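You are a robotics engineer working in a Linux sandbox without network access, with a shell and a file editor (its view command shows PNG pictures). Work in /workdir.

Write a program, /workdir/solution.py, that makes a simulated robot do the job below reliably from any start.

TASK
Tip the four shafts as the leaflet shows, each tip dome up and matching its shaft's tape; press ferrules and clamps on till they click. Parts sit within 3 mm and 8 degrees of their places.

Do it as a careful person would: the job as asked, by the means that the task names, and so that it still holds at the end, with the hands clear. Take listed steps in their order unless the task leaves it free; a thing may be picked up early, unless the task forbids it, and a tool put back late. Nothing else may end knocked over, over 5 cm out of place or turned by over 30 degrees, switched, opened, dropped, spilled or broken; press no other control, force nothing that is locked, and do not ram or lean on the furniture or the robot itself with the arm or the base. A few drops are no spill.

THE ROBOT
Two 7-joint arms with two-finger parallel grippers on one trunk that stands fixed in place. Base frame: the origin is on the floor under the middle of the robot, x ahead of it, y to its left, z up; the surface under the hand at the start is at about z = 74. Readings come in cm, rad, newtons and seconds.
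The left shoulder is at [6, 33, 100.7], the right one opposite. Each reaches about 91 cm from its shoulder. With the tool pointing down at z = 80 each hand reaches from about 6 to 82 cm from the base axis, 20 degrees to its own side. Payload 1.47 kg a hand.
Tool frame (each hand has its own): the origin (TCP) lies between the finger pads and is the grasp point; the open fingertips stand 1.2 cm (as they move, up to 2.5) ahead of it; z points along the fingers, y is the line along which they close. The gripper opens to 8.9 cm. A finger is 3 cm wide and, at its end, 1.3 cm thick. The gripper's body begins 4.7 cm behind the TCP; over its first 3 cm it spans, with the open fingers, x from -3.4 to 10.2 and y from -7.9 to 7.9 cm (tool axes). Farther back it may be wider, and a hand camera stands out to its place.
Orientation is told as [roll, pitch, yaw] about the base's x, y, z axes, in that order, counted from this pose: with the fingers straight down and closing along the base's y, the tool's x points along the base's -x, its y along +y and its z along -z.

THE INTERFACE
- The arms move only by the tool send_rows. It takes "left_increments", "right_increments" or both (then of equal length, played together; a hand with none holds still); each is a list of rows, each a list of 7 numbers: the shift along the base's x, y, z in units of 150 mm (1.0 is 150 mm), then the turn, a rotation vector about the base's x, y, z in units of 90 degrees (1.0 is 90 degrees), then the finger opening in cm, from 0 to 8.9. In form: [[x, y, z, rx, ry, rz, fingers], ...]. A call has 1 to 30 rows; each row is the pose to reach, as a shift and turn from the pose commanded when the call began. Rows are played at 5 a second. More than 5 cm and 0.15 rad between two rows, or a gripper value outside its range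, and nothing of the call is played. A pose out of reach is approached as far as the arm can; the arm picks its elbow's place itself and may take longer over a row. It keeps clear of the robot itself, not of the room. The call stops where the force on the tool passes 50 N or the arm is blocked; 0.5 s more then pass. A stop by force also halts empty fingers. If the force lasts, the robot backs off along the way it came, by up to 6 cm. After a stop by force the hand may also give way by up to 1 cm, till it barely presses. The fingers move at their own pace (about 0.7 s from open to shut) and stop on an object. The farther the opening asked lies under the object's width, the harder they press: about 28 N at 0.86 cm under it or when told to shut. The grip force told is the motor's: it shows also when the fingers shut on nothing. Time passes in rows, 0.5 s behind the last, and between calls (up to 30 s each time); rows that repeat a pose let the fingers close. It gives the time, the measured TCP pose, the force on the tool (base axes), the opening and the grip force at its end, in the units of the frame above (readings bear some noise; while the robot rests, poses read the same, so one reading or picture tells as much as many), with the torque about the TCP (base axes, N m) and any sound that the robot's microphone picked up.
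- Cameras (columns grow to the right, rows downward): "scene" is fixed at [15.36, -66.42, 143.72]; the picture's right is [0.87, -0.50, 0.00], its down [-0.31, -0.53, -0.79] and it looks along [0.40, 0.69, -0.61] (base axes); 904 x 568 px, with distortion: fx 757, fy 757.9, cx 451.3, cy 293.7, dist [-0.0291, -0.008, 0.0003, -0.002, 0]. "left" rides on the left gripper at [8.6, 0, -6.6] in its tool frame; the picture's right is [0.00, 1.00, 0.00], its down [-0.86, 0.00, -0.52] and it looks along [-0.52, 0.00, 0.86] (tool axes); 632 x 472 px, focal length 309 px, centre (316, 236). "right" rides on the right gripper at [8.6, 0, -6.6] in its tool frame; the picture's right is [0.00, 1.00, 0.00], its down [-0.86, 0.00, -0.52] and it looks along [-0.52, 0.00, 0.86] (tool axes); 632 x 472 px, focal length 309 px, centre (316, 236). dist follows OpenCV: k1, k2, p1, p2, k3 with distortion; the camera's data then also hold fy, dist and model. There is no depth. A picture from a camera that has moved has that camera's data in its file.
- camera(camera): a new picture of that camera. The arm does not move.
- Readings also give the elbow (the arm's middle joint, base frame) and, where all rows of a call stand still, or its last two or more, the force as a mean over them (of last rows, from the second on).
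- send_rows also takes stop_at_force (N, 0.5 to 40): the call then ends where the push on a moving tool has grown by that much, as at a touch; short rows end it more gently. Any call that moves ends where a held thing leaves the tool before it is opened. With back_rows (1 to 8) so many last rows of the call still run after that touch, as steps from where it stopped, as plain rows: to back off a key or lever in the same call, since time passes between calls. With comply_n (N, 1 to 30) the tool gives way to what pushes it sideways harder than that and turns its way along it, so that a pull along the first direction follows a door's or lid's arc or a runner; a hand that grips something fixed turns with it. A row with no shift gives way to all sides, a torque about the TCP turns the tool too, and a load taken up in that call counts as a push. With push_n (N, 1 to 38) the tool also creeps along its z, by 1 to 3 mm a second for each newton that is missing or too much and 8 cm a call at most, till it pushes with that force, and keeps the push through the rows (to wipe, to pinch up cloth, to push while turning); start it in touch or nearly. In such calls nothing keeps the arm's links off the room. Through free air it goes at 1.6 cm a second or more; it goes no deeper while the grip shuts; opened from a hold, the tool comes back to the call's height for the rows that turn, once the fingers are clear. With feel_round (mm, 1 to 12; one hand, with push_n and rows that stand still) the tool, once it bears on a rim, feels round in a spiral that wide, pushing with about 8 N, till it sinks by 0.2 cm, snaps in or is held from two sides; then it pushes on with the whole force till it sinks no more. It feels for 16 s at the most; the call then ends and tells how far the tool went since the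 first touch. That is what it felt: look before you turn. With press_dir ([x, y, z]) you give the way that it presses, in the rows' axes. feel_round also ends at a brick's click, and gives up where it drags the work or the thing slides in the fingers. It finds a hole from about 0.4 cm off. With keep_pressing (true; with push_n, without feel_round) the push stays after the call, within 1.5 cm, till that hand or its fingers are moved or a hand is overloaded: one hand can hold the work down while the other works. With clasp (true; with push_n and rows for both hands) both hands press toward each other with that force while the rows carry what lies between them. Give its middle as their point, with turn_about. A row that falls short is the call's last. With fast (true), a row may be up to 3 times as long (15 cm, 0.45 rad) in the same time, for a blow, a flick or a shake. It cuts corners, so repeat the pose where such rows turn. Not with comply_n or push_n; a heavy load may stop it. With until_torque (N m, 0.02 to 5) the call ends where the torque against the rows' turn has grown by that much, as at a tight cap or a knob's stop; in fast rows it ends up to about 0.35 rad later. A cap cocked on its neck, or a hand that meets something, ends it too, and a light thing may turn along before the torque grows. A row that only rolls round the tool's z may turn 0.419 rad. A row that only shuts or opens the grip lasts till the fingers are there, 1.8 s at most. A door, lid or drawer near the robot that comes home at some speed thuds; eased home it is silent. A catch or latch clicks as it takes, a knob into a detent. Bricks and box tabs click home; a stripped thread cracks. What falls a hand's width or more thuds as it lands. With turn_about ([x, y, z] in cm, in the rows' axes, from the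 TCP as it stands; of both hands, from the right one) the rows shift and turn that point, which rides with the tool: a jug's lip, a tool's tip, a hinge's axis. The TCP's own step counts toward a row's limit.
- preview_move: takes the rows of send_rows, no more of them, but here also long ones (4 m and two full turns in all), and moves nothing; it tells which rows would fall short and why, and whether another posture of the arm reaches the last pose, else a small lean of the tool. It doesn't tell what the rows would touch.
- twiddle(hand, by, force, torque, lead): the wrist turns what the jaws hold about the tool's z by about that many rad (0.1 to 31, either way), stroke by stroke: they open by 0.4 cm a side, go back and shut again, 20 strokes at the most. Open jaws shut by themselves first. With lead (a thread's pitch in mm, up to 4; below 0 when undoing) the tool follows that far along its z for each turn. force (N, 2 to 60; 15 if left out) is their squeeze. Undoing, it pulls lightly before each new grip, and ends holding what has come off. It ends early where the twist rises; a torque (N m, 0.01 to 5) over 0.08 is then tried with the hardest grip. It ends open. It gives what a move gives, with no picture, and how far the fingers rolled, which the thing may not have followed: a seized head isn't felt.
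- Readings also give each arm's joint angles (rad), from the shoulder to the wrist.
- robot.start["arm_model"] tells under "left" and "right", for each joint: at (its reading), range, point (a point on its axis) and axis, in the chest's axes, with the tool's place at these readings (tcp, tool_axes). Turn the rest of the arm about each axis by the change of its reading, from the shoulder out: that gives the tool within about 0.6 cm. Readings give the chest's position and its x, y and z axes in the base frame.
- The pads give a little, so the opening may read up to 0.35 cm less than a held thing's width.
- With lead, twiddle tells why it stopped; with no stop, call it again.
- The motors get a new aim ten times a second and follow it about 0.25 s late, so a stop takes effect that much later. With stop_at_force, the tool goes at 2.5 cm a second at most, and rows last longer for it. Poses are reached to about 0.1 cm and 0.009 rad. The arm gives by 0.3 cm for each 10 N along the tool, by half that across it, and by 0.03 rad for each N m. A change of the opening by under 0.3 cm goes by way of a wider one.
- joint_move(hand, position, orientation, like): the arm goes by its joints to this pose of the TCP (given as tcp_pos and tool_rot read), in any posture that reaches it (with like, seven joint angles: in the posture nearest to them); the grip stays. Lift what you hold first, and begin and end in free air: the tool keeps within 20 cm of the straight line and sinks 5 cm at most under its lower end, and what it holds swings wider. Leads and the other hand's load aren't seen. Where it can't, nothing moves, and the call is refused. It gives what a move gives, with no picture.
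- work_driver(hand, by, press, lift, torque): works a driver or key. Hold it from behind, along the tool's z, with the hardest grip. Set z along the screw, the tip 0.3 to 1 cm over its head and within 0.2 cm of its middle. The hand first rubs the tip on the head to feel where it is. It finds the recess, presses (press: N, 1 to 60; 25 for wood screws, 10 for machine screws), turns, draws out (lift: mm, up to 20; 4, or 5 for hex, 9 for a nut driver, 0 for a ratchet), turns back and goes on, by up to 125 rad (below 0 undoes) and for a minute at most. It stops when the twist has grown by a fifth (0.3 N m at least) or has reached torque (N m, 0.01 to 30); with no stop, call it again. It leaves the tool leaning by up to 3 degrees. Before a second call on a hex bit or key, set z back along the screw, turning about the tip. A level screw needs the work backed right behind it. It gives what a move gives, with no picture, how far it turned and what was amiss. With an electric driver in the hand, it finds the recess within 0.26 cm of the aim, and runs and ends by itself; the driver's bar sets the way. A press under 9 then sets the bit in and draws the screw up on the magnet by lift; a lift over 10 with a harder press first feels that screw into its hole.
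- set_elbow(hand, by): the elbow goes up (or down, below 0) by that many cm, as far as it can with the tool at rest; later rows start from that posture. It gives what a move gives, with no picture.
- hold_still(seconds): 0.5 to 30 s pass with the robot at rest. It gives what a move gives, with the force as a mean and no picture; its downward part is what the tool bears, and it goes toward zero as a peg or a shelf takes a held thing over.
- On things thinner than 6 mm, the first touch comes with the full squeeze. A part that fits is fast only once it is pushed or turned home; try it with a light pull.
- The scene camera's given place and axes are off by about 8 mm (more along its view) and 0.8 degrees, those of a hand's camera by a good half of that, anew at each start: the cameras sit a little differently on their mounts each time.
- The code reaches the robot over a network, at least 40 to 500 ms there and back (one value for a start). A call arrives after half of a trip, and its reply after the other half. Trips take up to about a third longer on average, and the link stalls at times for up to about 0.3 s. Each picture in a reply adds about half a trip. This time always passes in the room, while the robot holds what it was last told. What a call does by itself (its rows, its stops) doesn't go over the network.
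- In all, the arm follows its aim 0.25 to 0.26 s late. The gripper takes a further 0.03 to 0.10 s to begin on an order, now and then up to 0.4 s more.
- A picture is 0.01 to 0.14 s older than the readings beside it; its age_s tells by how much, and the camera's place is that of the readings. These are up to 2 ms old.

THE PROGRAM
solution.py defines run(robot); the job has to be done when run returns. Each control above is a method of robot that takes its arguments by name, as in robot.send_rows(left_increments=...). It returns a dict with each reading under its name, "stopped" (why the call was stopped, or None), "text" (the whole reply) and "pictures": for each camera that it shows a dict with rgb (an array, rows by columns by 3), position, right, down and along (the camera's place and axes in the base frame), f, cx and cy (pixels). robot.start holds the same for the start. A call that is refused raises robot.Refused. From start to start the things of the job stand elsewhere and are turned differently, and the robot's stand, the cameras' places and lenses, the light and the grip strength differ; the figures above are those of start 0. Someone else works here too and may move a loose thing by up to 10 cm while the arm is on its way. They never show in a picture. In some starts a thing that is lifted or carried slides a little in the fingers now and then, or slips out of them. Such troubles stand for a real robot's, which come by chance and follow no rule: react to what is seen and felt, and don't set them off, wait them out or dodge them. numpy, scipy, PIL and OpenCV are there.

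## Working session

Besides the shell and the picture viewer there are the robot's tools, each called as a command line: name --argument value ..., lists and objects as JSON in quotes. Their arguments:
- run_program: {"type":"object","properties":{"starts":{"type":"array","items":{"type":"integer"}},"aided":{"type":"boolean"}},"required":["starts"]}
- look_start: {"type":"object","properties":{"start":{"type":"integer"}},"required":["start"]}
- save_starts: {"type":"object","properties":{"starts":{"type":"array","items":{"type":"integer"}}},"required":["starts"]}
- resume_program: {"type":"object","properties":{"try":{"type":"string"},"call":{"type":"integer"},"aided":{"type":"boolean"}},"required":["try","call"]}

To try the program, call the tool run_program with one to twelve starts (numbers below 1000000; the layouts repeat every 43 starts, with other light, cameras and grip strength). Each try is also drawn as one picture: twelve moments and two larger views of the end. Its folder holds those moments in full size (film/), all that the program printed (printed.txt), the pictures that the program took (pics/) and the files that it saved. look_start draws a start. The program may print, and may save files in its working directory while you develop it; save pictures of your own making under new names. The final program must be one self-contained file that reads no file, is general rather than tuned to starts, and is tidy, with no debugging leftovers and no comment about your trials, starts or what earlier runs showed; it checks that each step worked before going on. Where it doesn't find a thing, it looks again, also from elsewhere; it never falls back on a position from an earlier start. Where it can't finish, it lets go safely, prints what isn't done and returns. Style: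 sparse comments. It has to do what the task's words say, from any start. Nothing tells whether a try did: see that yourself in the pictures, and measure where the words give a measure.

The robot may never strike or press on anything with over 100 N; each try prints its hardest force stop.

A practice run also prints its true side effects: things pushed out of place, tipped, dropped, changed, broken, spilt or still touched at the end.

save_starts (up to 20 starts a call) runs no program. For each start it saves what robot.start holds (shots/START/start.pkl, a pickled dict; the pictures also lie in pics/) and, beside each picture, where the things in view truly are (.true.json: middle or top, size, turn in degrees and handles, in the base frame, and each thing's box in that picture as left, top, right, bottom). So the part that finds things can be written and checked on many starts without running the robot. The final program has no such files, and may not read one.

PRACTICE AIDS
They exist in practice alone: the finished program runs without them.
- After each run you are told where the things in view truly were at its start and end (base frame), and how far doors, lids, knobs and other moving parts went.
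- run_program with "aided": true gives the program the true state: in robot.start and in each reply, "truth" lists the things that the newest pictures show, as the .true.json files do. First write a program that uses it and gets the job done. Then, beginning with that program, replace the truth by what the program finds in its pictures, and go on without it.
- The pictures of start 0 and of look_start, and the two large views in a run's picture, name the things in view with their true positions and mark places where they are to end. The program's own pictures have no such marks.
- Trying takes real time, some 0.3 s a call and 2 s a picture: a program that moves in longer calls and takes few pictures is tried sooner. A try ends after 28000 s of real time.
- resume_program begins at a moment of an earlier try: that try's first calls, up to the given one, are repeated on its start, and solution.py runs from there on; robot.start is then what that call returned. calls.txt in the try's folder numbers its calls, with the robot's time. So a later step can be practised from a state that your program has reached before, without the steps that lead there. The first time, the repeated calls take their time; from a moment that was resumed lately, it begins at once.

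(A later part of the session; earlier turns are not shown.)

```bash
cd /workdir; cat src/h_grasp.py; cat src/i_handle.py
```

```text
TILTS = (-60, 30)
# How high above an upright part's foot the fingertips may hold it for fitting, best first.
GRIP_HEIGHTS = {"ferrule": (0.85, 1.2), "clamp": (3.0,)}
# The most that a grasp may cost: as a rule, and when nothing else is left.
CLEAN, BOLD = 3.0, 9.0


class Grasp:
    """A hold on a part whose middle lies across (along the tool's x) and depth behind the fingertips.

    swing is the change of tilt with which the part is then set down."""

    def __init__(self, part, yaw, tilt, across, depth, spare, swing=0.0, width=None):
        self.part, self.swing, self.width = part, swing, width or 2 * part.shape.radius
        self.opening = self.width + spare
        self.pose = np.array([*(part.centre - tool_axes(yaw, tilt) @ [across, 0, finger_reach(self.width) - depth]), yaw, tilt])
        self.gap = drop(part.shape, part.axis) - finger_drop(tilt, across, depth)

    def load(self):
        """The part in the tool's frame."""
        axes = tool_axes(*self.pose[3:])
        return self.part.moved(axes.T, -axes.T @ self.pose[:3])


def finger_drop(tilt, across, depth):
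    """How far below a held part's middle the fingers reach."""
    c, s = np.cos(np.radians(tilt)), np.sin(np.radians(tilt))
    return depth * c - across * s + 1.5 * abs(s)


def awkward(hand, yaw):
    return max(abs(yaw * hand.left - 100) - 100, 0) / 100 + abs(yaw - hand.pose[3]) / 1500


def reaches(hand, point):
    pose = np.array([*(point + 2.5 * UP), 0, 0])
    return strain(hand, pose) < REACH - 1.5 and cramp(hand, pose) < 0.9


def fitting_grasps(hand, part):
    """Holds from straight above on an upright part, each with its cost."""
    heights = GRIP_HEIGHTS.get(part.kind, (0.25,))
    for yaw, across, height, spare in itertools.product(range(-30, 300, 10), (0, 0.45, -0.45, 0.85, -0.85, 1.1, -1.1), heights, (1.5, 0.8)):
        cost = awkward(hand, yaw * hand.left) + across ** 2 + height - heights[0] + 0.4 * (1.5 - spare)
        yield cost, Grasp(part, yaw * hand.left, 0, across, part.shape.half - height, spare)


def moving_grasps(hand, part, turning):
    """Holds by which a part can be set down elsewhere: as it lies, or turned toward upright."""
    shape = part.shape
    if part.lean < 10 or part.lean > 170:
        yaws = [hand.left * yaw for yaw in range(-30, 300, 15)]
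    else:
        yaws = [hand.unwound(heading(part.axis) + flip) for flip in (0, 180)]
    if part.lean > 130:
        finals = {90: 0, 100: 0.1, 105: 0.3} if shape is TIP else {90: 0, 100: 0.3}
    else:
        finals = {0: 0, 15: 0.1, 25: 0.25, 35: 0.5} if shape is TIP else {0: 0, 7: 0.2} if shape is CLAMP else {0: 0, 7: 0.1, 14: 0.3}
    walls = np.concatenate([np.arange(low + 0.03, high, 0.06) for _, low, high in shape.walls])
    across, depth = (grid.ravel() for grid in np.meshgrid(np.arange(-3, 3.01, 0.1), np.arange(-2.2, 3, 0.1)))
    for yaw, tilt in itertools.product(yaws, np.arange(TILTS[0], TILTS[1] + 1, 5)):
        lean = np.degrees(np.arctan2(-part.axis @ turn(yaw)[:, 0], part.axis[2]))
        swings = {np.sign(lean) * final - lean: cost for final, cost in finals.items()} if turning else {0: abs(tilt) / 60}
        if turning and part.lean > 170:
            swings.update({-swing: cost for swing, cost in swings.items()})
        swings = {swing: cost for swing, cost in swings.items() if TILTS[0] - 3 <= tilt + swing <= TILTS[1] + 3}
        if not swings:
            continue
        axis = part.axis @ tool_axes(yaw, tilt)
        back = depth[:, None] - walls * axis[2]
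        inside = np.minimum(1.5 - np.abs(across[:, None] + walls * axis[0]), np.minimum(back, 3 - back))
        held = 0.06 * ramp(inside, 0, 0.35).sum(1) / (0.45 if shape is TIP else 0.7)
        gap = drop(shape, part.axis) - finger_drop(tilt, across, depth)
        for swing, cost in swings.items():
            fall = finger_drop(tilt + swing, across, depth) - drop(shape, tool_axes(yaw, tilt + swing) @ axis)
            cost = (cost + awkward(hand, yaw) + 3 * (1 - np.minimum(held, 1)) ** 2 + 1.5 * np.maximum(fall + 0.1, 0)
                    + 0.03 * np.abs(across) + (max(abs(tilt + 10), abs(tilt + swing + 10)) / 90) ** 2)
            for least, spare in itertools.product((0.05, 0.35, 1.1), (1.5, 0.8)):
                k = np.where((gap > least) & (held > 0.3) & (fall < 0.7), cost, np.inf).argmin()
                if gap[k] > least and held[k] > 0.3 and fall[k] < 0.7:
                    yield cost[k] + 0.4 * (1.5 - spare), Grasp(part, yaw, tilt, across[k], depth[k], spare, swing)
    if not turning and abs(part.lean - 90) < 12:
        for flip, across, depth, spare in itertools.product((90, 270), (0, 0.7, -0.7, 1.1, -1.1), (0.4, 0.0), (1.5, 0.8)):
            yaw = hand.unwound(heading(part.axis) + flip)
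            yield 1.2 - depth + across ** 2 + awkward(hand, yaw), Grasp(part, yaw, 0, across, depth, spare, width=2 * shape.half)


class Planner(Bench):
    """Chooses grasps and places that the room and the arm allow."""

    def crowding(self, pose, opening, floor, solids):
        """What it costs that the hand comes near things; infinite if it would touch them."""
        if strain(self.hand, pose) > REACH:
            return np.inf
        fingers = finger_points(pose, opening)
        room = clearance(fingers, [solid for solid in solids if solid.centre[2] + solid.span[2] > floor[2] + 0.3], 0.8)
        if room < 0.12:
            return np.inf
        body = body_points(pose)
        room = min(room, clearance(body, solids, 1.1) - 0.3)
        if room < 0.12:
            return np.inf
        points, station = np.vstack([fingers[::2], body]), self.station
        posts = [Solid([*point[:2], station.table], [0.3, 0.3, point[2] - station.table], rounded=True)
                 for point in self.clutter if np.linalg.norm((point - pose[:3])[:2]) < 16 and np.linalg.norm((point - floor)[:2]) > 1.4]
        inroad = -clearance(points, station.yards(2, 7), 0)
        trespass = np.interp(inroad, [0, 0.2, 3], [0, CLEAN, 4.5]) + 2 * (0.5 - max(clearance(points, posts, 0.5), -0.3))
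        return 2.5 * (0.8 - room) ** 2 + trespass + 2 * cramp(self.hand, pose) ** 2

    def repetition(self, grasp):
        """What it costs that like grasps have failed at this place."""
        axes = tool_axes(*grasp.pose[3:])
        return 2 * sum((tool_axes(*failed.pose[3:]) * axes).sum(0)[1:].prod() ** 8 for failed in self.blocked if among(grasp.part, [failed.part]))

    def clear_grasps(self, part, options, limit, solids=None):
        solids, floor = solids or self.solids(part), np.array([*part.centre[:2], part.bottom])
        return cheapest(options, lambda grasp: self.crowding(grasp.pose, grasp.opening, floor, solids) + self.repetition(grasp), limit)

    def can_grip(self, part, solids, turning_only=False):
        """Whether the part could be taken from among these solids."""
        options = list(fitting_grasps(self.hand, part) if part.lean < 10 else moving_grasps(self.hand, part, True))
        if not turning_only:
            options += moving_grasps(self.hand, part, False)
        return any(self.clear_grasps(part, options, CLEAN - 0.4, solids))

    def way_to(self, goal, start=None):
        """A path to the goal that ends with a straight descent, or None."""
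        path = self.route(self.above(goal), start)
        return path and path + [goal]

    def first_in_reach(self, grasps):
        for cost, grasp in itertools.islice(grasps, 0, 60, 5):
            path = self.way_to(grasp.pose)
            if path and self.hand.can_follow(path):
                note("plan", round(cost, 2), grasp.pose, grasp.load.centre, grasp.opening)  # DEV
                return grasp
        return None

    def free_spots(self, solids):
        """The level places with the most room round them, each with its cost."""
        station, spots = self.station, []
        for u, v in itertools.product(np.arange(-19, -4, 0.9), np.arange(-14.4, 14.5, 0.9)):
            spot = station.point(u, v)
            inside = (BOARD_HALF - np.abs((spot - station.board[:3]) @ turn(station.board[3])))[:2].min()
            if inside > 1.6 or inside < -1.6:
                spot[2] += 1.0 * (inside > 0)
                above = [solid for solid in solids if solid.centre[2] + solid.span[2] > spot[2] + 0.3]
                room = clearance(spot + np.outer([0.4, 1.5, 3, 4.5], UP), above, 3.2)
                if room > 1.8:
                    remote = sum(not reaches(hand, spot) for hand in self.hands)
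                    spots.append((3.2 - room + (v / 14) ** 2 + 0.05 * max(33 - spot[0], 0) + 0.3 * (inside < 0) + remote, spot))
        return sorted(spots, key=lambda spot: spot[0])[:80]

    def places(self, grasp, solids, spots):
        """Poses at which the held part rests on a free spot, best first, with the part as it then lies."""
        hand, tilt, options = self.hand, grasp.pose[4] + grasp.swing, []
        for yaw in hand.left * np.arange(-30, 300, 15):
            laid = grasp.load.moved(tool_axes(yaw, tilt), 0)
            sink = max(-laid.bottom, -finger_points(np.array([0, 0, 0, yaw, tilt]), grasp.width)[:, 2].min())
            cost = awkward(hand, yaw) + 0.8 * (1 + laid.axis @ self.station.axes[:, 0]) * (50 < laid.lean < 130)
            options += [(cost + room, (np.array([*(spot - laid.centre)[:2], spot[2] + sink, yaw, tilt]), spot)) for room, spot in spots]
        for _, (pose, spot) in cheapest(options, lambda option: self.crowding(option[0], grasp.width + 1.5, option[1], solids)):
            laid = grasp.load.moved(tool_axes(*pose[3:]), pose[:3])
            laid.axis = UP if laid.lean < 50 else -UP if laid.lean > 130 else unit(laid.axis * [1, 1, 0])
            laid.centre[2] = spot[2] + drop(laid.shape, laid.axis)
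            yield pose, laid

    def plan_move(self, part, turning, limit, shun):
        """A grasp, and a pose at which to let go with the part as it then lies; or None."""
        solids, tried = self.solids(part), []
        spots = self.free_spots(solids + list(shun))
        for cost, grasp in self.clear_grasps(part, moving_grasps(self.hand, part, turning), limit):
            if any(np.abs([*(grasp.pose - other.pose)[3:], grasp.swing - other.swing]).max() < 8 for other in tried):
                continue
            tried.append(grasp)
            if len(tried) > 8:
                break
            path = self.way_to(grasp.pose)
            if not path or not self.hand.can_follow(path):
                continue
            for pose, laid in itertools.islice(self.places(grasp, solids, spots), 0, 60, 6):
                onward = (shun or self.can_grip(laid, solids, True)) and self.way_to(pose, grasp.pose)
                if onward and self.hand.can_follow(path[-3:] + onward):
                    note("plan move", turning, round(cost, 2), grasp.pose, grasp.load.centre, "gap", round(grasp.gap, 2), grasp.swing, pose, laid.centre, laid.axis)  # DEV
                    return grasp, (pose, laid)
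        return None

    def rough_grasps(self, part):
        """Wide holds, best first, that take in the part however it lies, and any other that stands too close by."""
        hand, station, options = self.hand, self.station, []
        floor, fixed = np.array([*part.centre[:2], part.bottom]), station.solids()
        for yaw, across in itertools.product(station.yaw + hand.left * np.arange(-30, 300, 15), (0, 0.45, -0.45, 0.8, -0.8, 1.1, -1.1)):
            axes, low, high = tool_axes(yaw, 0), 0, 0
            skins = [(other.skin() - part.centre) @ axes for other in self.parts]
            spans = [span for skin in skins if len(span := skin[np.abs(skin[:, 0] + across) < 1.7, 1])]
            for _ in range(3):
                group = np.concatenate([span for span in spans if span.min() < high + 1.95 and span.max() > low - 1.95])
                low, high = group.min(), group.max()
            if high - low < 5:
                middle = Part(part.kind, part.centre + axes[:, 1] * (low + high) / 2, part.axis, 0)
                grasp = Grasp(middle, yaw, 0, across, part.centre[2] - part.bottom - 0.2, 1.0, width=high - low)
                options.append((awkward(hand, yaw) + across ** 2 + 0.5 * grasp.width + self.repetition(grasp), grasp))
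        return cheapest(options, lambda grasp: max(self.crowding(grasp.pose, opening, floor, solids) for opening, solids in (
            (grasp.opening, self.solids()), (grasp.opening / 2, fixed), (0, fixed))), BOLD)

    def plan_slide(self, helps):
        """The smallest shift of the board for which helps() holds, or None."""
        station = self.station
        board, found = station.board, None
        for length, (u, v) in itertools.product((1.8, 2.6), ((-1, 0), (0, 1), (0, -1), (1, 0))):
            shift = station.axes @ [u, v, 0] * length
            station.board = board + [*shift, 0]
            u, v, _ = (station.slid + shift) @ station.axes
            if found is None and -2.8 < u < 0.3 and abs(v) < 2.8 and helps():
                found = shift
        station.board = board
        return found
def sight_part(view, part, reach):
    """Where the view shows a part of known height and attitude, and how surely."""
    def score(shifts):
        return shape_score([view], part.shape, part.centre + shifts, part.axis, part.kind) - 0.02 * (shifts ** 2).sum(1) / reach ** 2

    shift, value = max((maximise(score, np.zeros(3), [spread, spread, 0], 10) for spread in (reach / 3, reach)), key=lambda fit: fit[1])
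    return part.centre + shift, value


class Handler(Planner):
    """Takes parts and sets them down."""

    def is_intruded(self, view, pose):
        """Whether a clamp that is not known of shows where the hand is about to go."""
        points = np.vstack([finger_points(pose, self.hand.width + 1)[::5], body_points(pose)])
        points = points[points[:, 2] < self.station.table + LAYER - 0.6]
        if len(points) < 20 or any(np.linalg.norm(place - pose[:3]) < 2 for place in self.alarms):
            return False
        known = [part.solid() for part in self.parts] + self.station.shaft_solids()
        hidden = np.min([Solid(box.centre, box.half + 0.4, box.axes).hit(view.eye, points - view.eye) for box in known], 0) < 999
        orange = view.sees(points) * sample(view.likeness("clamp"), view.project(points)) > 0.5
        note("  intruder", round((orange & ~hidden).mean(), 3))  # DEV
        return (orange & ~hidden).mean() > 0.03

    def approach(self, pose, height):
        """Comes down on the pose as far as this height over it, watching and feeling for things in the way."""
        hand = self.hand
        self.travel(self.above(pose))
        if self.is_intruded(hand.look(), pose):
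            self.alarms.append(pose[:3])
            raise Trouble("something has come in the way")
        hand.trim()
        hand.move([[*pose[:2], *hand.pose[2:]]], hold=0)
        if hand.pose[2] > pose[2] + height + 0.1 and hand.lower(hand.pose[2] - pose[2] - height, step=0.5):
            raise Trouble("the hand met something")

    def take(self, grasp):
        """Grips the part and lifts it a little."""
        hand, part = self.hand, grasp.part
        found_again = among(part, [failed.part for failed in self.blocked])
        self.blocked.append(grasp)
        self.open_to(grasp.opening)
        self.approach(grasp.pose, 2 * drop(part.shape, part.axis) - grasp.gap + 0.6)
        view = hand.look()
        view.hide_behind(self.station.blinds())
        centre, score = sight_part(view, part, 0.3)
        note("hover", centre - part.centre, round(score, 2), view.tcp - hand.pose[:3], truth_near(part.centre))  # DEV
        if score < min(0.25, 0.45 * part.score) or np.linalg.norm(centre - part.centre) > 0.6:
            if not found_again and view.sees(part.skin()).mean() > 0.5:
                raise Trouble("the part is not where it was")
            centre = part.centre
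        hand.shift([*(grasp.pose[:3] + centre - part.centre - view.tcp)[:2], -0.2], hold=0)
        hand.trim()
        if hand.lower(hand.pose[2] - grasp.pose[2], step=0.3):
            if hand.pose[2] > grasp.pose[2] + 0.4:
                raise Trouble("the fingers met something")
            hand.shift(0.1 * UP)
        width = hand.grip(grasp.width - (0.9 if part.shape is FERRULE else 0.6))
        note("  grip", width, hand.read("gripper_force"), hand.read("force"), round(hand.read("tcp_pos")[2] - grasp.pose[2], 2))  # DEV
        if abs(width - grasp.width + 0.05) > 0.25 or hand.read("gripper_force") < 6:
            hand.grip(grasp.opening)
            raise Trouble("the grip missed")
        self.blocked.pop()
        self.parts.remove(part)
        hand.grasp, hand.held_width, hand.snapped = grasp, width, False
        hand.shift(1.5 * UP, step=0.5, hold=0)
        self.check_hold()

    def holds(self):
        return self.hand.grasp is not None and self.hand.opening > self.hand.held_width - 0.25

    def check_hold(self):
        if not self.holds():
            raise Trouble("the part slipped out")

    def let_go(self, rise):
        hand = self.hand
        hand.grip(hand.held_width + 0.4)
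        hand.grip(hand.held_width + 1.2)
        hand.grasp = None
        hand.shift(rise * UP, step=1.0, hold=0)

    def set_down(self, planned=None):
        """Puts the held part on a free spot."""
        hand, solids = self.hand, self.solids()
        others = itertools.islice(self.places(hand.grasp, solids, self.free_spots(solids)), 0, 600, 15)
        occupied = []
        for pose, laid in itertools.chain([planned] if planned else [], others):
            if any(np.linalg.norm(laid.centre - spot) < 4 for spot in occupied) or not self.try_travel(self.above(pose)):
                continue
            self.check_hold()
            hand.trim()
            if not hand.lower(hand.pose[2] - pose[2] - 0.8, step=0.5):
                hand.lower(1.4)
            note("  set down", hand.pose - pose)  # DEV
            if hand.pose[2] < pose[2] + 1.0 or len(occupied) > 1:
                hand.shift(0.1 * UP, hold=0)
                self.parts.append(laid)
                self.let_go(2 * laid.shape.half + 1)
                return
            occupied.append(laid.centre)
        raise Trouble("no place to set the part down")

    def move_part(self, part, limit, shun=()):
        """Sets the part down on a free spot, nearer to upright if that can be done; False if no way was found."""
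        plan = part.lean > 10 and self.plan_move(part, True, CLEAN, shun) or self.plan_move(part, False, limit, shun)
        if plan:
            self.take(plan[0])
            self.set_down(plan[1])
        return bool(plan)

    def slide_board(self, part, helps):
        """Draws the board by its ridge a little away from a part beside it, to where helps() holds; False if there is no such place."""
        hand, station = self.hand, self.station
        shift = self.plan_slide(helps) if part.bottom < station.table + 0.5 else None
        if shift is None:
            return False
        ridge = station.board_solids()[1]
        solids, options = [solid for solid in self.solids() if not np.allclose(solid.centre, ridge.centre)], []
        for v, flip in itertools.product(np.arange(-8, 8.1, 1), (0, 180)):
            piece = Part("ridge", station.on_board(RIDGE_AT + [0, v, 0]), UP, 0)
            grasp = Grasp(piece, hand.unwound(station.board[3] + 90 + flip), 0, 0, 0.1, 1.5, width=2 * RIDGE_HALF[0])
            options.append((0.1 * abs(v) + awkward(hand, grasp.pose[3]), grasp))
        grasp = self.first_in_reach(cheapest(options, lambda grasp: self.crowding(grasp.pose, grasp.opening, grasp.part.centre - 0.35 * UP, solids)))
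        if not grasp:
            raise Trouble("no way to grip the board")
        self.open_to(grasp.opening)
        self.approach(grasp.pose, 0)
        width = hand.grip(grasp.width - 0.6)
        note("slide", shift, width, hand.read("force"))  # DEV
        if abs(width - grasp.width) < 0.3:
            station.slid = station.slid + shift
            hand.follow([hand.pose + [*shift, 0, 0]], step=0.2, stop_at_force=12)
        hand.grip(grasp.opening)
        self.survey()
        return True

    def make_room(self, part):
        """Moves a neighbouring part or the board out of the fingers' way; False if that would not help."""
        station, others = self.station, [other for other in self.parts if other is not part]
        if self.can_grip(part, self.solids(part)):
            return False
        if not self.can_grip(part, station.solids()):
            return self.slide_board(part, lambda: self.can_grip(part, station.solids()))
        near = sorted(others, key=lambda other: clearance(other.skin(), [part.solid()], 20))[:4]
        helpful = [other for other in near if self.can_grip(part, station.solids() + [third.solid() for third in near if third is not other])]
        shun = [Solid(part.centre, [5, 5, 8], rounded=True)]
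        for other in helpful + [other for other in near if other not in helpful and clearance(other.skin(), shun) < 0]:
            note("make room", other.kind, other.centre)  # DEV
            if not self.inspect(other):
                raise Trouble("a part is not where it was")
            if self.move_part(other, BOLD, shun):
                return True
        return False

    def pinch_out(self, part):
        """Lifts a part that no proper hold can reach into the open, along with what is next to it; False if no way was found."""
        hand, grasp = self.hand, self.first_in_reach(self.rough_grasps(part))
        if not grasp:
            return self.slide_board(part, lambda: any(self.rough_grasps(part)))
        self.blocked.append(grasp)
        self.open_to(grasp.opening)
        self.approach(grasp.pose, 0)
        while hand.width > 1 and hand.read("gripper_force") < 10:
            hand.grip(hand.width - 0.35)
            note("  pinch", hand.width, hand.opening, hand.read("gripper_force"), hand.read("force"))  # DEV
        if hand.read("gripper_force") < 6:
            raise Trouble("the grip missed")
        hand.grasp, hand.held_width, hand.snapped = grasp, hand.opening, False
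        hand.shift(1.5 * UP, step=0.3, hold=3)
        self.check_hold()
        self.set_down()
        self.survey()
        return True
```

```bash
cd /workdir; cat src/a_core.py src/b_hand.py
```

```text
"""Tips four cue shafts: ferrules first, then the tips by tape colour, then the clamps."""
import contextlib
import functools
import heapq
import itertools

import cv2
import numpy as np
from scipy.spatial.transform import Rotation

# Lengths are in cm and angles in degrees. A hand's pose is (x, y, z, yaw, tilt): its fingers
# close along a level line, and a positive tilt lowers its camera.
UP = np.array([0.0, 0.0, 1.0])
TOOL_DOWN = np.diag([-1.0, 1.0, -1.0])
OPEN = 8.9
CAMERA_AT = np.array([8.6, 0.0, -6.6])
CAMERA_PITCH = 31.1
# Straight stretches of an open finger's outline as its camera sees it, in tool axes.
FINGER_OUTLINE = np.array([
    [[-1.45, 4.44, -1.70], [-1.45, 4.44, 0.60]],
    [[-1.00, 4.44, 1.13], [1.00, 4.44, 1.13]],
    [[1.47, 4.72, 1.11], [1.47, 5.00, 1.11]],
    [[1.52, 5.14, 0.70], [1.52, 5.14, -0.20]],
    [[1.02, 5.605, -0.30], [1.02, 5.605, -2.30]]])
# Joint angles with the elbow out in front, from which the whole work place is in easy reach.
EASY_POSTURE = [-0.6, 0.7, 1.3, 1.9, -0.5, 1.3, -0.6]
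rng = np.random.default_rng(0)


class Trouble(Exception):
    """A step did not go as planned."""


class OutOfReach(Trouble):
    """The hand in use cannot get where it is needed."""


def unit(v):
    return v / (np.linalg.norm(v, axis=-1, keepdims=True) + 1e-12)


def turn(yaw):
    c, s = np.cos(np.radians(yaw)), np.sin(np.radians(yaw))
    return np.array([[c, -s, 0], [s, c, 0], [0, 0, 1]])


def tool_axes(yaw, tilt):
    c, s = np.cos(np.radians(tilt)), np.sin(np.radians(tilt))
    return turn(yaw) @ np.array([[c, 0, -s], [0, 1, 0], [s, 0, c]]) @ TOOL_DOWN


def heading(v):
    return np.degrees(np.arctan2(v[1], v[0]))


def finger_reach(width):
    """How far the fingertips stand ahead of the TCP."""
    return np.sqrt(30.25 - (width / 2 - 0.9) ** 2) - 3.0


def maximise(score, start, spread, rounds=16, size=120):
    """Cross-entropy search; score takes an array with one candidate in each row."""
    mean, spread = np.array(start, float), np.array(spread, float)
    cover = np.eye(len(mean))
    for _ in range(rounds):
        steps = rng.standard_normal((size, len(mean))) @ np.linalg.cholesky(cover).T
        steps[0] = 0
        best = steps[np.argsort(-score(mean + steps * spread))[:size // 7]]
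        cover = 0.4 * cover + 0.6 * best.T @ best / len(best) + 1e-8 * np.eye(len(mean))
        mean = mean + best.mean(0) * spread
    return mean, float(score(mean[None])[0])


def sample(image, pixels):
    """Bilinear lookup at (column, row) positions; zero outside the picture."""
    flat = np.clip(pixels, -9, 9999).astype(np.float32).reshape(-1, 2)
    padded = np.zeros((-(-len(flat) // 1024) * 1024, 2), np.float32)
    padded[:len(flat)] = flat
    found = cv2.remap(image, padded.reshape(-1, 1024, 2), None, cv2.INTER_LINEAR)
    return found.reshape(len(padded), -1)[:len(flat)].reshape(pixels.shape[:-1] + image.shape[2:])


def blur(image, sigma):
    return cv2.GaussianBlur(image, (0, 0), sigma)


def cheapest(options, surcharge, limit=np.inf):
    """Yields (cost, option) pairs, cheapest first; each option's surcharge is only worked out when needed."""
    heap = [(cost, k, False, option) for k, (cost, option) in enumerate(options)]
    heapq.heapify(heap)
    while heap and heap[0][0] < limit:
        cost, k, final, option = heapq.heappop(heap)
        if final:
            yield cost, option
        else:
            heapq.heappush(heap, (cost + surcharge(option), k, True, option))
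def ramp(x, zero, one):
    return np.clip((x - zero) / (one - zero), 0, 1)


# By log(red / green), log(green / blue) and log(red), once the board's wood has this colour:
BOARD_COLOUR = np.array([0.73, 0.66, 0.52])
COLOURS = {
    "ferrule": lambda a, b, red: ramp(b - 0.6 * a, 0.14, 0.06) * ramp(a, 0.4, 0.25) * ramp(red, -1.6, -0.25) ** 2,
    "clamp": lambda a, b, red: ramp(a, 0.24, 0.32) * ramp(b, 0.18, 0.28) * ramp(red + 1.6 * a, -0.05, 0.15),
    "blue": lambda a, b, red: ramp(a, -0.05, -0.3) * ramp(b, -0.05, -0.25),
    "green": lambda a, b, red: ramp(a, -0.05, -0.3) * ramp(b, 0.15, 0.35),
    "black": lambda a, b, red: ramp(red, -1.0, -1.35) * ramp(np.hypot(a, b), 0.45, 0.2),
    "brown": lambda a, b, red: ramp(a, 0.27, 0.35) * ramp(a, 0.7, 0.55) * ramp(b, 0.22, 0.34) * ramp(red + 1.6 * a, 0.25, 0.05)}
TIP_COLOURS = ("blue", "brown", "green", "black")


class View:
    """A hand camera's picture, with the corrected place of the camera."""

    def __init__(self, picture, hand):
        given = Rotation.from_matrix(np.array([picture[k] for k in ("right", "down", "along")]).T).as_matrix()
        self.axes = given @ Rotation.from_rotvec(hand.mount[3:]).as_matrix()
        self.eye = picture["position"] + given @ hand.mount[:3]
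        self.tool = given @ camera_in_tool().T
        self.tcp = picture["position"] - self.tool @ CAMERA_AT
        self.focal = picture["f"]
        self.centre = np.array([picture["cx"], picture["cy"]]) - 0.5
        self.rgb = (picture["rgb"] * hand.gains / 255).astype(np.float32)
        self.likenesses = {}
        smooth = blur(self.rgb, 0.8)
        self.slope = [cv2.Sobel(smooth, -1, *order) / 8 for order in ((1, 0), (0, 1))]
        self.clear = np.ones(self.rgb.shape[:2], np.float32)
        width = picture["opening"]
        for side, (thick, start, end) in itertools.product((1, -1), ((0.8, 0, 1.5), (1.3, 1, 5.5), (2.6, 4, 6))):
            corners = np.array(list(itertools.product(
                (-1.55, 1.55), side * (width / 2 + np.array([0, thick])), finger_reach(width) - np.array([start, end]))))
            outline = cv2.convexHull(self.project(self.tcp + corners @ self.tool.T).astype(np.float32))
            cv2.fillConvexPoly(self.clear, np.round(outline).astype(np.int32), 0)
        self.clear = cv2.erode(self.clear, np.ones((3, 3)))
        self.depth = np.full(self.clear.shape, 999, np.float32)

    def hide_behind(self, boxes):
        """From now on, what lies behind these boxes counts as unseen."""
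        rows, columns = self.clear.shape
        pixels = np.dstack(np.meshgrid(np.arange(columns), np.arange(rows)))
        rays = np.dstack([(pixels - self.centre) / self.focal, np.ones((rows, columns))]).astype(np.float32) @ self.axes.T.astype(np.float32)
        self.depth[:] = 999
        for box in boxes:
            self.depth = np.minimum(self.depth, box.hit(self.eye, rays))
        self.depth = cv2.erode(self.depth, np.ones((3, 3)))

    def project(self, points):
        d = (points - self.eye) @ self.axes
        return self.focal * d[..., :2] / np.maximum(d[..., 2:], 0.1) + self.centre

    def sees(self, points, slip=0.0):
        pixels = self.project(points) + slip
        return sample(self.clear, pixels) * (sample(self.depth, pixels) > (points - self.eye) @ self.axes[:, 2] - 0.7)

    def colour(self, points):
        return sample(self.rgb, self.project(points))

    def features(self):
        """Rays in the camera's axes toward distinctive spots, and their descriptions."""
        grey = (255 * np.clip(self.rgb.mean(2), 0, 1)).astype(np.uint8)
        spots, descriptions = cv2.SIFT_create(1500, contrastThreshold=0.015).detectAndCompute(grey, self.clear.astype(np.uint8))
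        pixels = np.array([spot.pt for spot in spots]).reshape(-1, 2) - 0.25
        return unit(np.column_stack([(pixels - self.centre) / self.focal, np.ones(len(pixels))])), descriptions

    def likeness(self, kind):
        """How much each pixel looks like a part of this kind, from 0 to 1."""
        if kind not in self.likenesses:
            red, green, blue = np.log(blur(self.rgb, 0.6) + 0.04).transpose(2, 0, 1)
            self.likenesses[kind] = COLOURS[kind](red - green, green - blue, red).astype(np.float32)
        return self.likenesses[kind]

    def match(self, contour, kind=None, slip=0.0):
        """For each candidate contour: how well the picture bears it out, and how much of it shows."""
        points, steps, outward = contour
        pixels = self.project(points)
        along = (self.project(points + 0.01 * steps) - pixels) * 100
        length = np.sqrt((along ** 2).sum(-1))
        across = along[..., ::-1] * [1, -1] / (length[..., None] + 1e-9)
        pixels = pixels + slip
        weight = length * self.sees(points, slip)
        slope = sample(self.slope[0], pixels) * across[..., :1] + sample(self.slope[1], pixels) * across[..., 1:]
        slope = np.sqrt((slope ** 2).sum(-1))
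        value = np.sqrt(slope / (slope + 0.25))
        if kind:
            image, out = self.likeness(kind), across * outward[..., None]
            value += 0.15 * sum(sample(image, pixels - gap * out) - sample(image, pixels + gap * out) for gap in (1.3, 3.5))
        return (value * weight).sum(-1), weight.sum(-1)


def camera_in_tool():
    c, s = np.cos(np.radians(CAMERA_PITCH)), np.sin(np.radians(CAMERA_PITCH))
    return np.array([[0, 1, 0], [-c, 0, -s], [-s, 0, c]]).T


def align(views, mount_play=(1e-4, 1e-6)):
    """Corrects the views' places so that the features they share agree.

    Returns the features' positions and the correction that is common to all views."""
    found = [view.features() for view in views]
    pairs, rays = [], []
    for i, j in itertools.combinations(range(len(views)), 2):
        if min(len(found[i][0]), len(found[j][0])) > 8 and np.linalg.norm(views[i].eye - views[j].eye) > 3:
            matches = [m for m, rival in cv2.BFMatcher().knnMatch(found[i][1], found[j][1], k=2) if m.distance < 0.75 * rival.distance]
            pairs += [(i, j)] * len(matches)
            rays += [(found[i][0][m.queryIdx], found[j][0][m.trainIdx]) for m in matches]
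    if len(pairs) < 20:
        return np.zeros((0, 3)), np.zeros(6)
    pairs, rays, rows = np.array(pairs), np.array(rays), np.arange(len(pairs))
    given_eyes, given_axes = np.array([view.eye for view in views]), np.array([view.axes for view in views])
    prior = np.vstack([np.tile(np.repeat([0.05, 0.0012], 3), (len(views), 1)), np.repeat(mount_play, 3)]).ravel()
    change = np.zeros((len(views) + 1, 6))
    for tolerance in np.geomspace(2 + 12 * mount_play[0], 0.25, 14) / views[0].focal:
        eyes = given_eyes + np.einsum("nij,nj->ni", given_axes, change[:-1, :3] + change[-1, :3])
        axes = given_axes @ Rotation.from_rotvec(change[:-1, 3:] + change[-1, 3:]).as_matrix()
        first, second = np.einsum("nkij,nkj->kni", axes[pairs], rays)
        base, normal = eyes[pairs[:, 1]] - eyes[pairs[:, 0]], np.cross(first, second)
        ranges = [(np.cross(base, ray) * normal).sum(1) / ((normal ** 2).sum(1) + 1e-9) for ray in (second, first)]
        points = eyes[pairs[:, 0]] + ranges[0][:, None] * first
        levers = np.cross(first, np.cross(second, base)), np.cross(second, np.cross(base, first))
        scale = tolerance * np.sqrt((levers[0] ** 2 + levers[1] ** 2).sum(1))
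        miss = (base * normal).sum(1) / scale
        weight = (np.minimum(*ranges) > 6) * (np.maximum(*ranges) < 70) / (1 + (miss / 2) ** 2) ** 2
        slopes = np.zeros((len(pairs),) + change.shape)
        for k, sign in enumerate((-1, 1)):
            slopes[rows, pairs[:, k]] = np.einsum("nij,nki->nkj", axes[pairs[:, k]], np.stack([sign * normal, levers[k]], 1)).reshape(-1, 6)
        slopes[:, -1] = slopes.sum(1)
        slopes = slopes.reshape(len(pairs), -1) / scale[:, None]
        change -= np.linalg.solve((slopes.T * weight) @ slopes + np.diag(prior ** -2),
                                  slopes.T @ (weight * miss) + change.ravel() / prior ** 2).reshape(-1, 6)
    for view, eye, turned in zip(views, eyes, axes):
        view.eye, view.axes = eye, turned
    return points[weight > 0.5], change[-1]


def fit_mount(hand, pictures):
    """Finds the camera's turn on its mount from the scene, and its shift from the outline of the open fingers."""
    brightest = dict(pictures[0], rgb=np.max([picture["rgb"] for picture in pictures], 0))
    outline = np.concatenate([FINGER_OUTLINE, FINGER_OUTLINE * [1, -1, 1]])
    steps = np.repeat(outline[:, 1] - outline[:, 0], 12, 0) / 12
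    points = np.repeat(outline[:, 0], 12, 0) + steps * np.tile(np.arange(12) + 0.5, len(outline))[:, None]

    def score(shifts):
        moved = view.tcp + (points - shifts[:, None] @ camera_in_tool().T) @ view.tool.T
        return agreement([view], lambda _: (moved, steps @ view.tool.T, None))

    for play in (0.5, 0.03):
        hand.mount = hand.mount + align([View(picture, hand) for picture in pictures], (play, 0.01))[1]
        view = View(brightest, hand)
        view.clear[:] = 1
        fits = [maximise(score, np.zeros(3), play * np.array([0.3, 0.4, 0.8]), size=300) for _ in range(3)]
        hand.mount[:3] += max(fits, key=lambda fit: fit[1])[0]


def between(start, path, step, angle):
    """Poses along a path, at most step and angle apart."""
    poses = []
    for pose in np.array(path, float):
        change = pose - start
        count = max(1, int(np.ceil(max(np.linalg.norm(change[:3]) / step, np.linalg.norm(change[3:]) / angle))))
        poses += [start + change * (k + 1) / count for k in range(count)]
        start = pose
    return poses


class Hand:
    def __init__(self, robot, side):
        self.robot, self.side = robot, side
        self.left = 1 if side == "left" else -1
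        self.mount, self.gains, self.ready = np.zeros(6), np.ones(3), False
        self.width, self.grasp, self.held_width, self.snapped = OPEN, None, 0.0, False
        self.reading, self.offsets = robot.start, []
        self.pose, self.axes = np.zeros(5), np.eye(3)
        self.sync()

    def read(self, name):
        return np.array(self.reading[f"{self.side}_{name}"])

    @property
    def opening(self):
        return float(self.read("width"))

    @property
    def twisted(self):
        """Whether the arm has drifted into a posture in which its joints soon meet their ends."""
        swivel, lean, _, _, _, wrist, _ = self.read("joint angles")
        return wrist < 0 or swivel > 1.5 or (lean < 0 and swivel < -0.5)

    def untwist(self):
        """Goes by the joints from high above the table to the easy posture, if the arm finds a way."""
        with contextlib.suppress(self.robot.Refused):
            self.reading = self.heed(self.robot.joint_move(
                hand=self.side, position=[40, 10 * self.left, 106], orientation=[0, 0, self.left * np.pi / 2], like=EASY_POSTURE))
            self.pose[3], self.axes = 90 * self.left, np.eye(3)
            self.sync()

    def sync(self):
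        """Takes the measured pose for the commanded one."""
        self.pose[:3], self.offsets = self.read("tcp_pos"), []
        axes = Rotation.from_euler("xyz", self.read("tool_rot")).as_matrix() @ TOOL_DOWN
        if np.abs(axes - self.axes).max() > 0.02:
            self.axes = axes
            self.pose[3] += (heading(axes[:, 1]) - self.pose[3] + 90) % 360 - 180
            self.pose[4] = np.degrees(np.arctan2(-axes[2, 0], -axes[2, 2]))

    def trim(self):
        """Corrects the commanded position by the latest readings taken in free air."""
        if self.offsets:
            mean = np.mean(self.offsets[-8:], 0)
            self.pose[:3] += mean
            self.offsets = [offset - mean for offset in self.offsets[-8:]]

    def unwound(self, yaw):
        """The equal yaw that lies within the wrist's travel."""
        return self.left * ((self.left * yaw + 75) % 360 - 75)

    def rows(self, poses):
        turns = Rotation.from_matrix([tool_axes(*pose[3:]) @ self.axes.T for pose in poses]).as_rotvec() / (np.pi / 2)
        for k in range(1, len(turns)):
            turns[k] = min(turns[k], turns[k] - 4 * unit(turns[k]), key=lambda way: np.linalg.norm(way - turns[k - 1]))
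        return {self.side + "_increments": [
            [*map(float, (pose[:3] - self.pose[:3]) / 15), *map(float, rot), float(self.width)] for pose, rot in zip(poses, turns)]}

    def heed(self, reply):
        self.snapped |= any(line.startswith("heard") and "snap" in line for line in reply["text"].splitlines())
        return reply

    def can_follow(self, path):
        try:
            text = self.heed(self.robot.preview_move(**self.rows(between(self.pose, path, 60, 60))))["text"]
        except self.robot.Refused:
            return False
        if "short" in text: note("  preview", path[-1], text[:200])  # DEV
        return "short" not in text

    def follow(self, path, step=4.0, hold=1, **options):
        """Plays the path; returns why it was stopped, or None."""
        poses = between(self.pose, path, step, 7) + [np.array(path[-1], float)] * hold
        for first in range(0, len(poses), 24):
            some = poses[first:first + 24]
            self.reading = self.heed(self.robot.send_rows(**self.rows(some), **options))
            if self.reading["stopped"] or "heard" in self.reading["text"] or "push_n" in options: note("  rows", options, self.reading["t"], self.read("tcp_pos"), self.read("force"), brief(self.reading["text"]))  # DEV
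            self.pose, self.axes = some[-1].copy(), tool_axes(*some[-1][3:])
            stopped = self.reading["stopped"] or ("out of reach" in self.reading["text"] and "out of reach")
            if stopped or "push_n" in options:
                self.sync()
            elif np.linalg.norm(self.read("force")) < 2.5:
                self.offsets.append(self.read("tcp_pos") - self.pose[:3])
            if stopped:
                return stopped
        return None

    def move(self, path, **options):
        if stopped := self.follow(path, **options):
            raise Trouble(f"a move was stopped: {stopped}")

    def shift(self, by, **options):
        self.move([self.pose + [*by, 0, 0]], **options)

    def lower(self, by, step=0.15, force=4):
        """Goes down until something is touched, and says whether it was."""
        start = self.pose.copy()
        stopped = self.follow([start - [0, 0, by, 0, 0]], step=step, hold=0, stop_at_force=force)
        if stopped and "as much as was asked" not in stopped:
            raise Trouble(f"a move was stopped: {stopped}")
        self.pose[:2], push = start[:2], self.read("force")[2]
        if push > force:
            self.shift(0.03 * (push - 1) * UP)
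        return bool(stopped) or push > force

    def press(self, force, rows=3, **options):
        """Pushes along the fingers; returns how high the TCP then is."""
        self.follow([self.pose], hold=rows, push_n=force, **options)
        return self.pose[2]

    def grip(self, width):
        self.width = min(width, OPEN)
        self.follow([self.pose], hold=1)
        return self.opening

    def picture(self):
        reply = self.heed(self.robot.camera(camera=self.side))
        keep(self, reply)  # DEV
        return dict(reply["pictures"][self.side], opening=self.opening)

    def look(self):
        return View(self.picture(), self)


def camera_pose(eye, yaw, tilt):
    return np.array([*(eye - tool_axes(yaw, tilt) @ CAMERA_AT), yaw, tilt])
```

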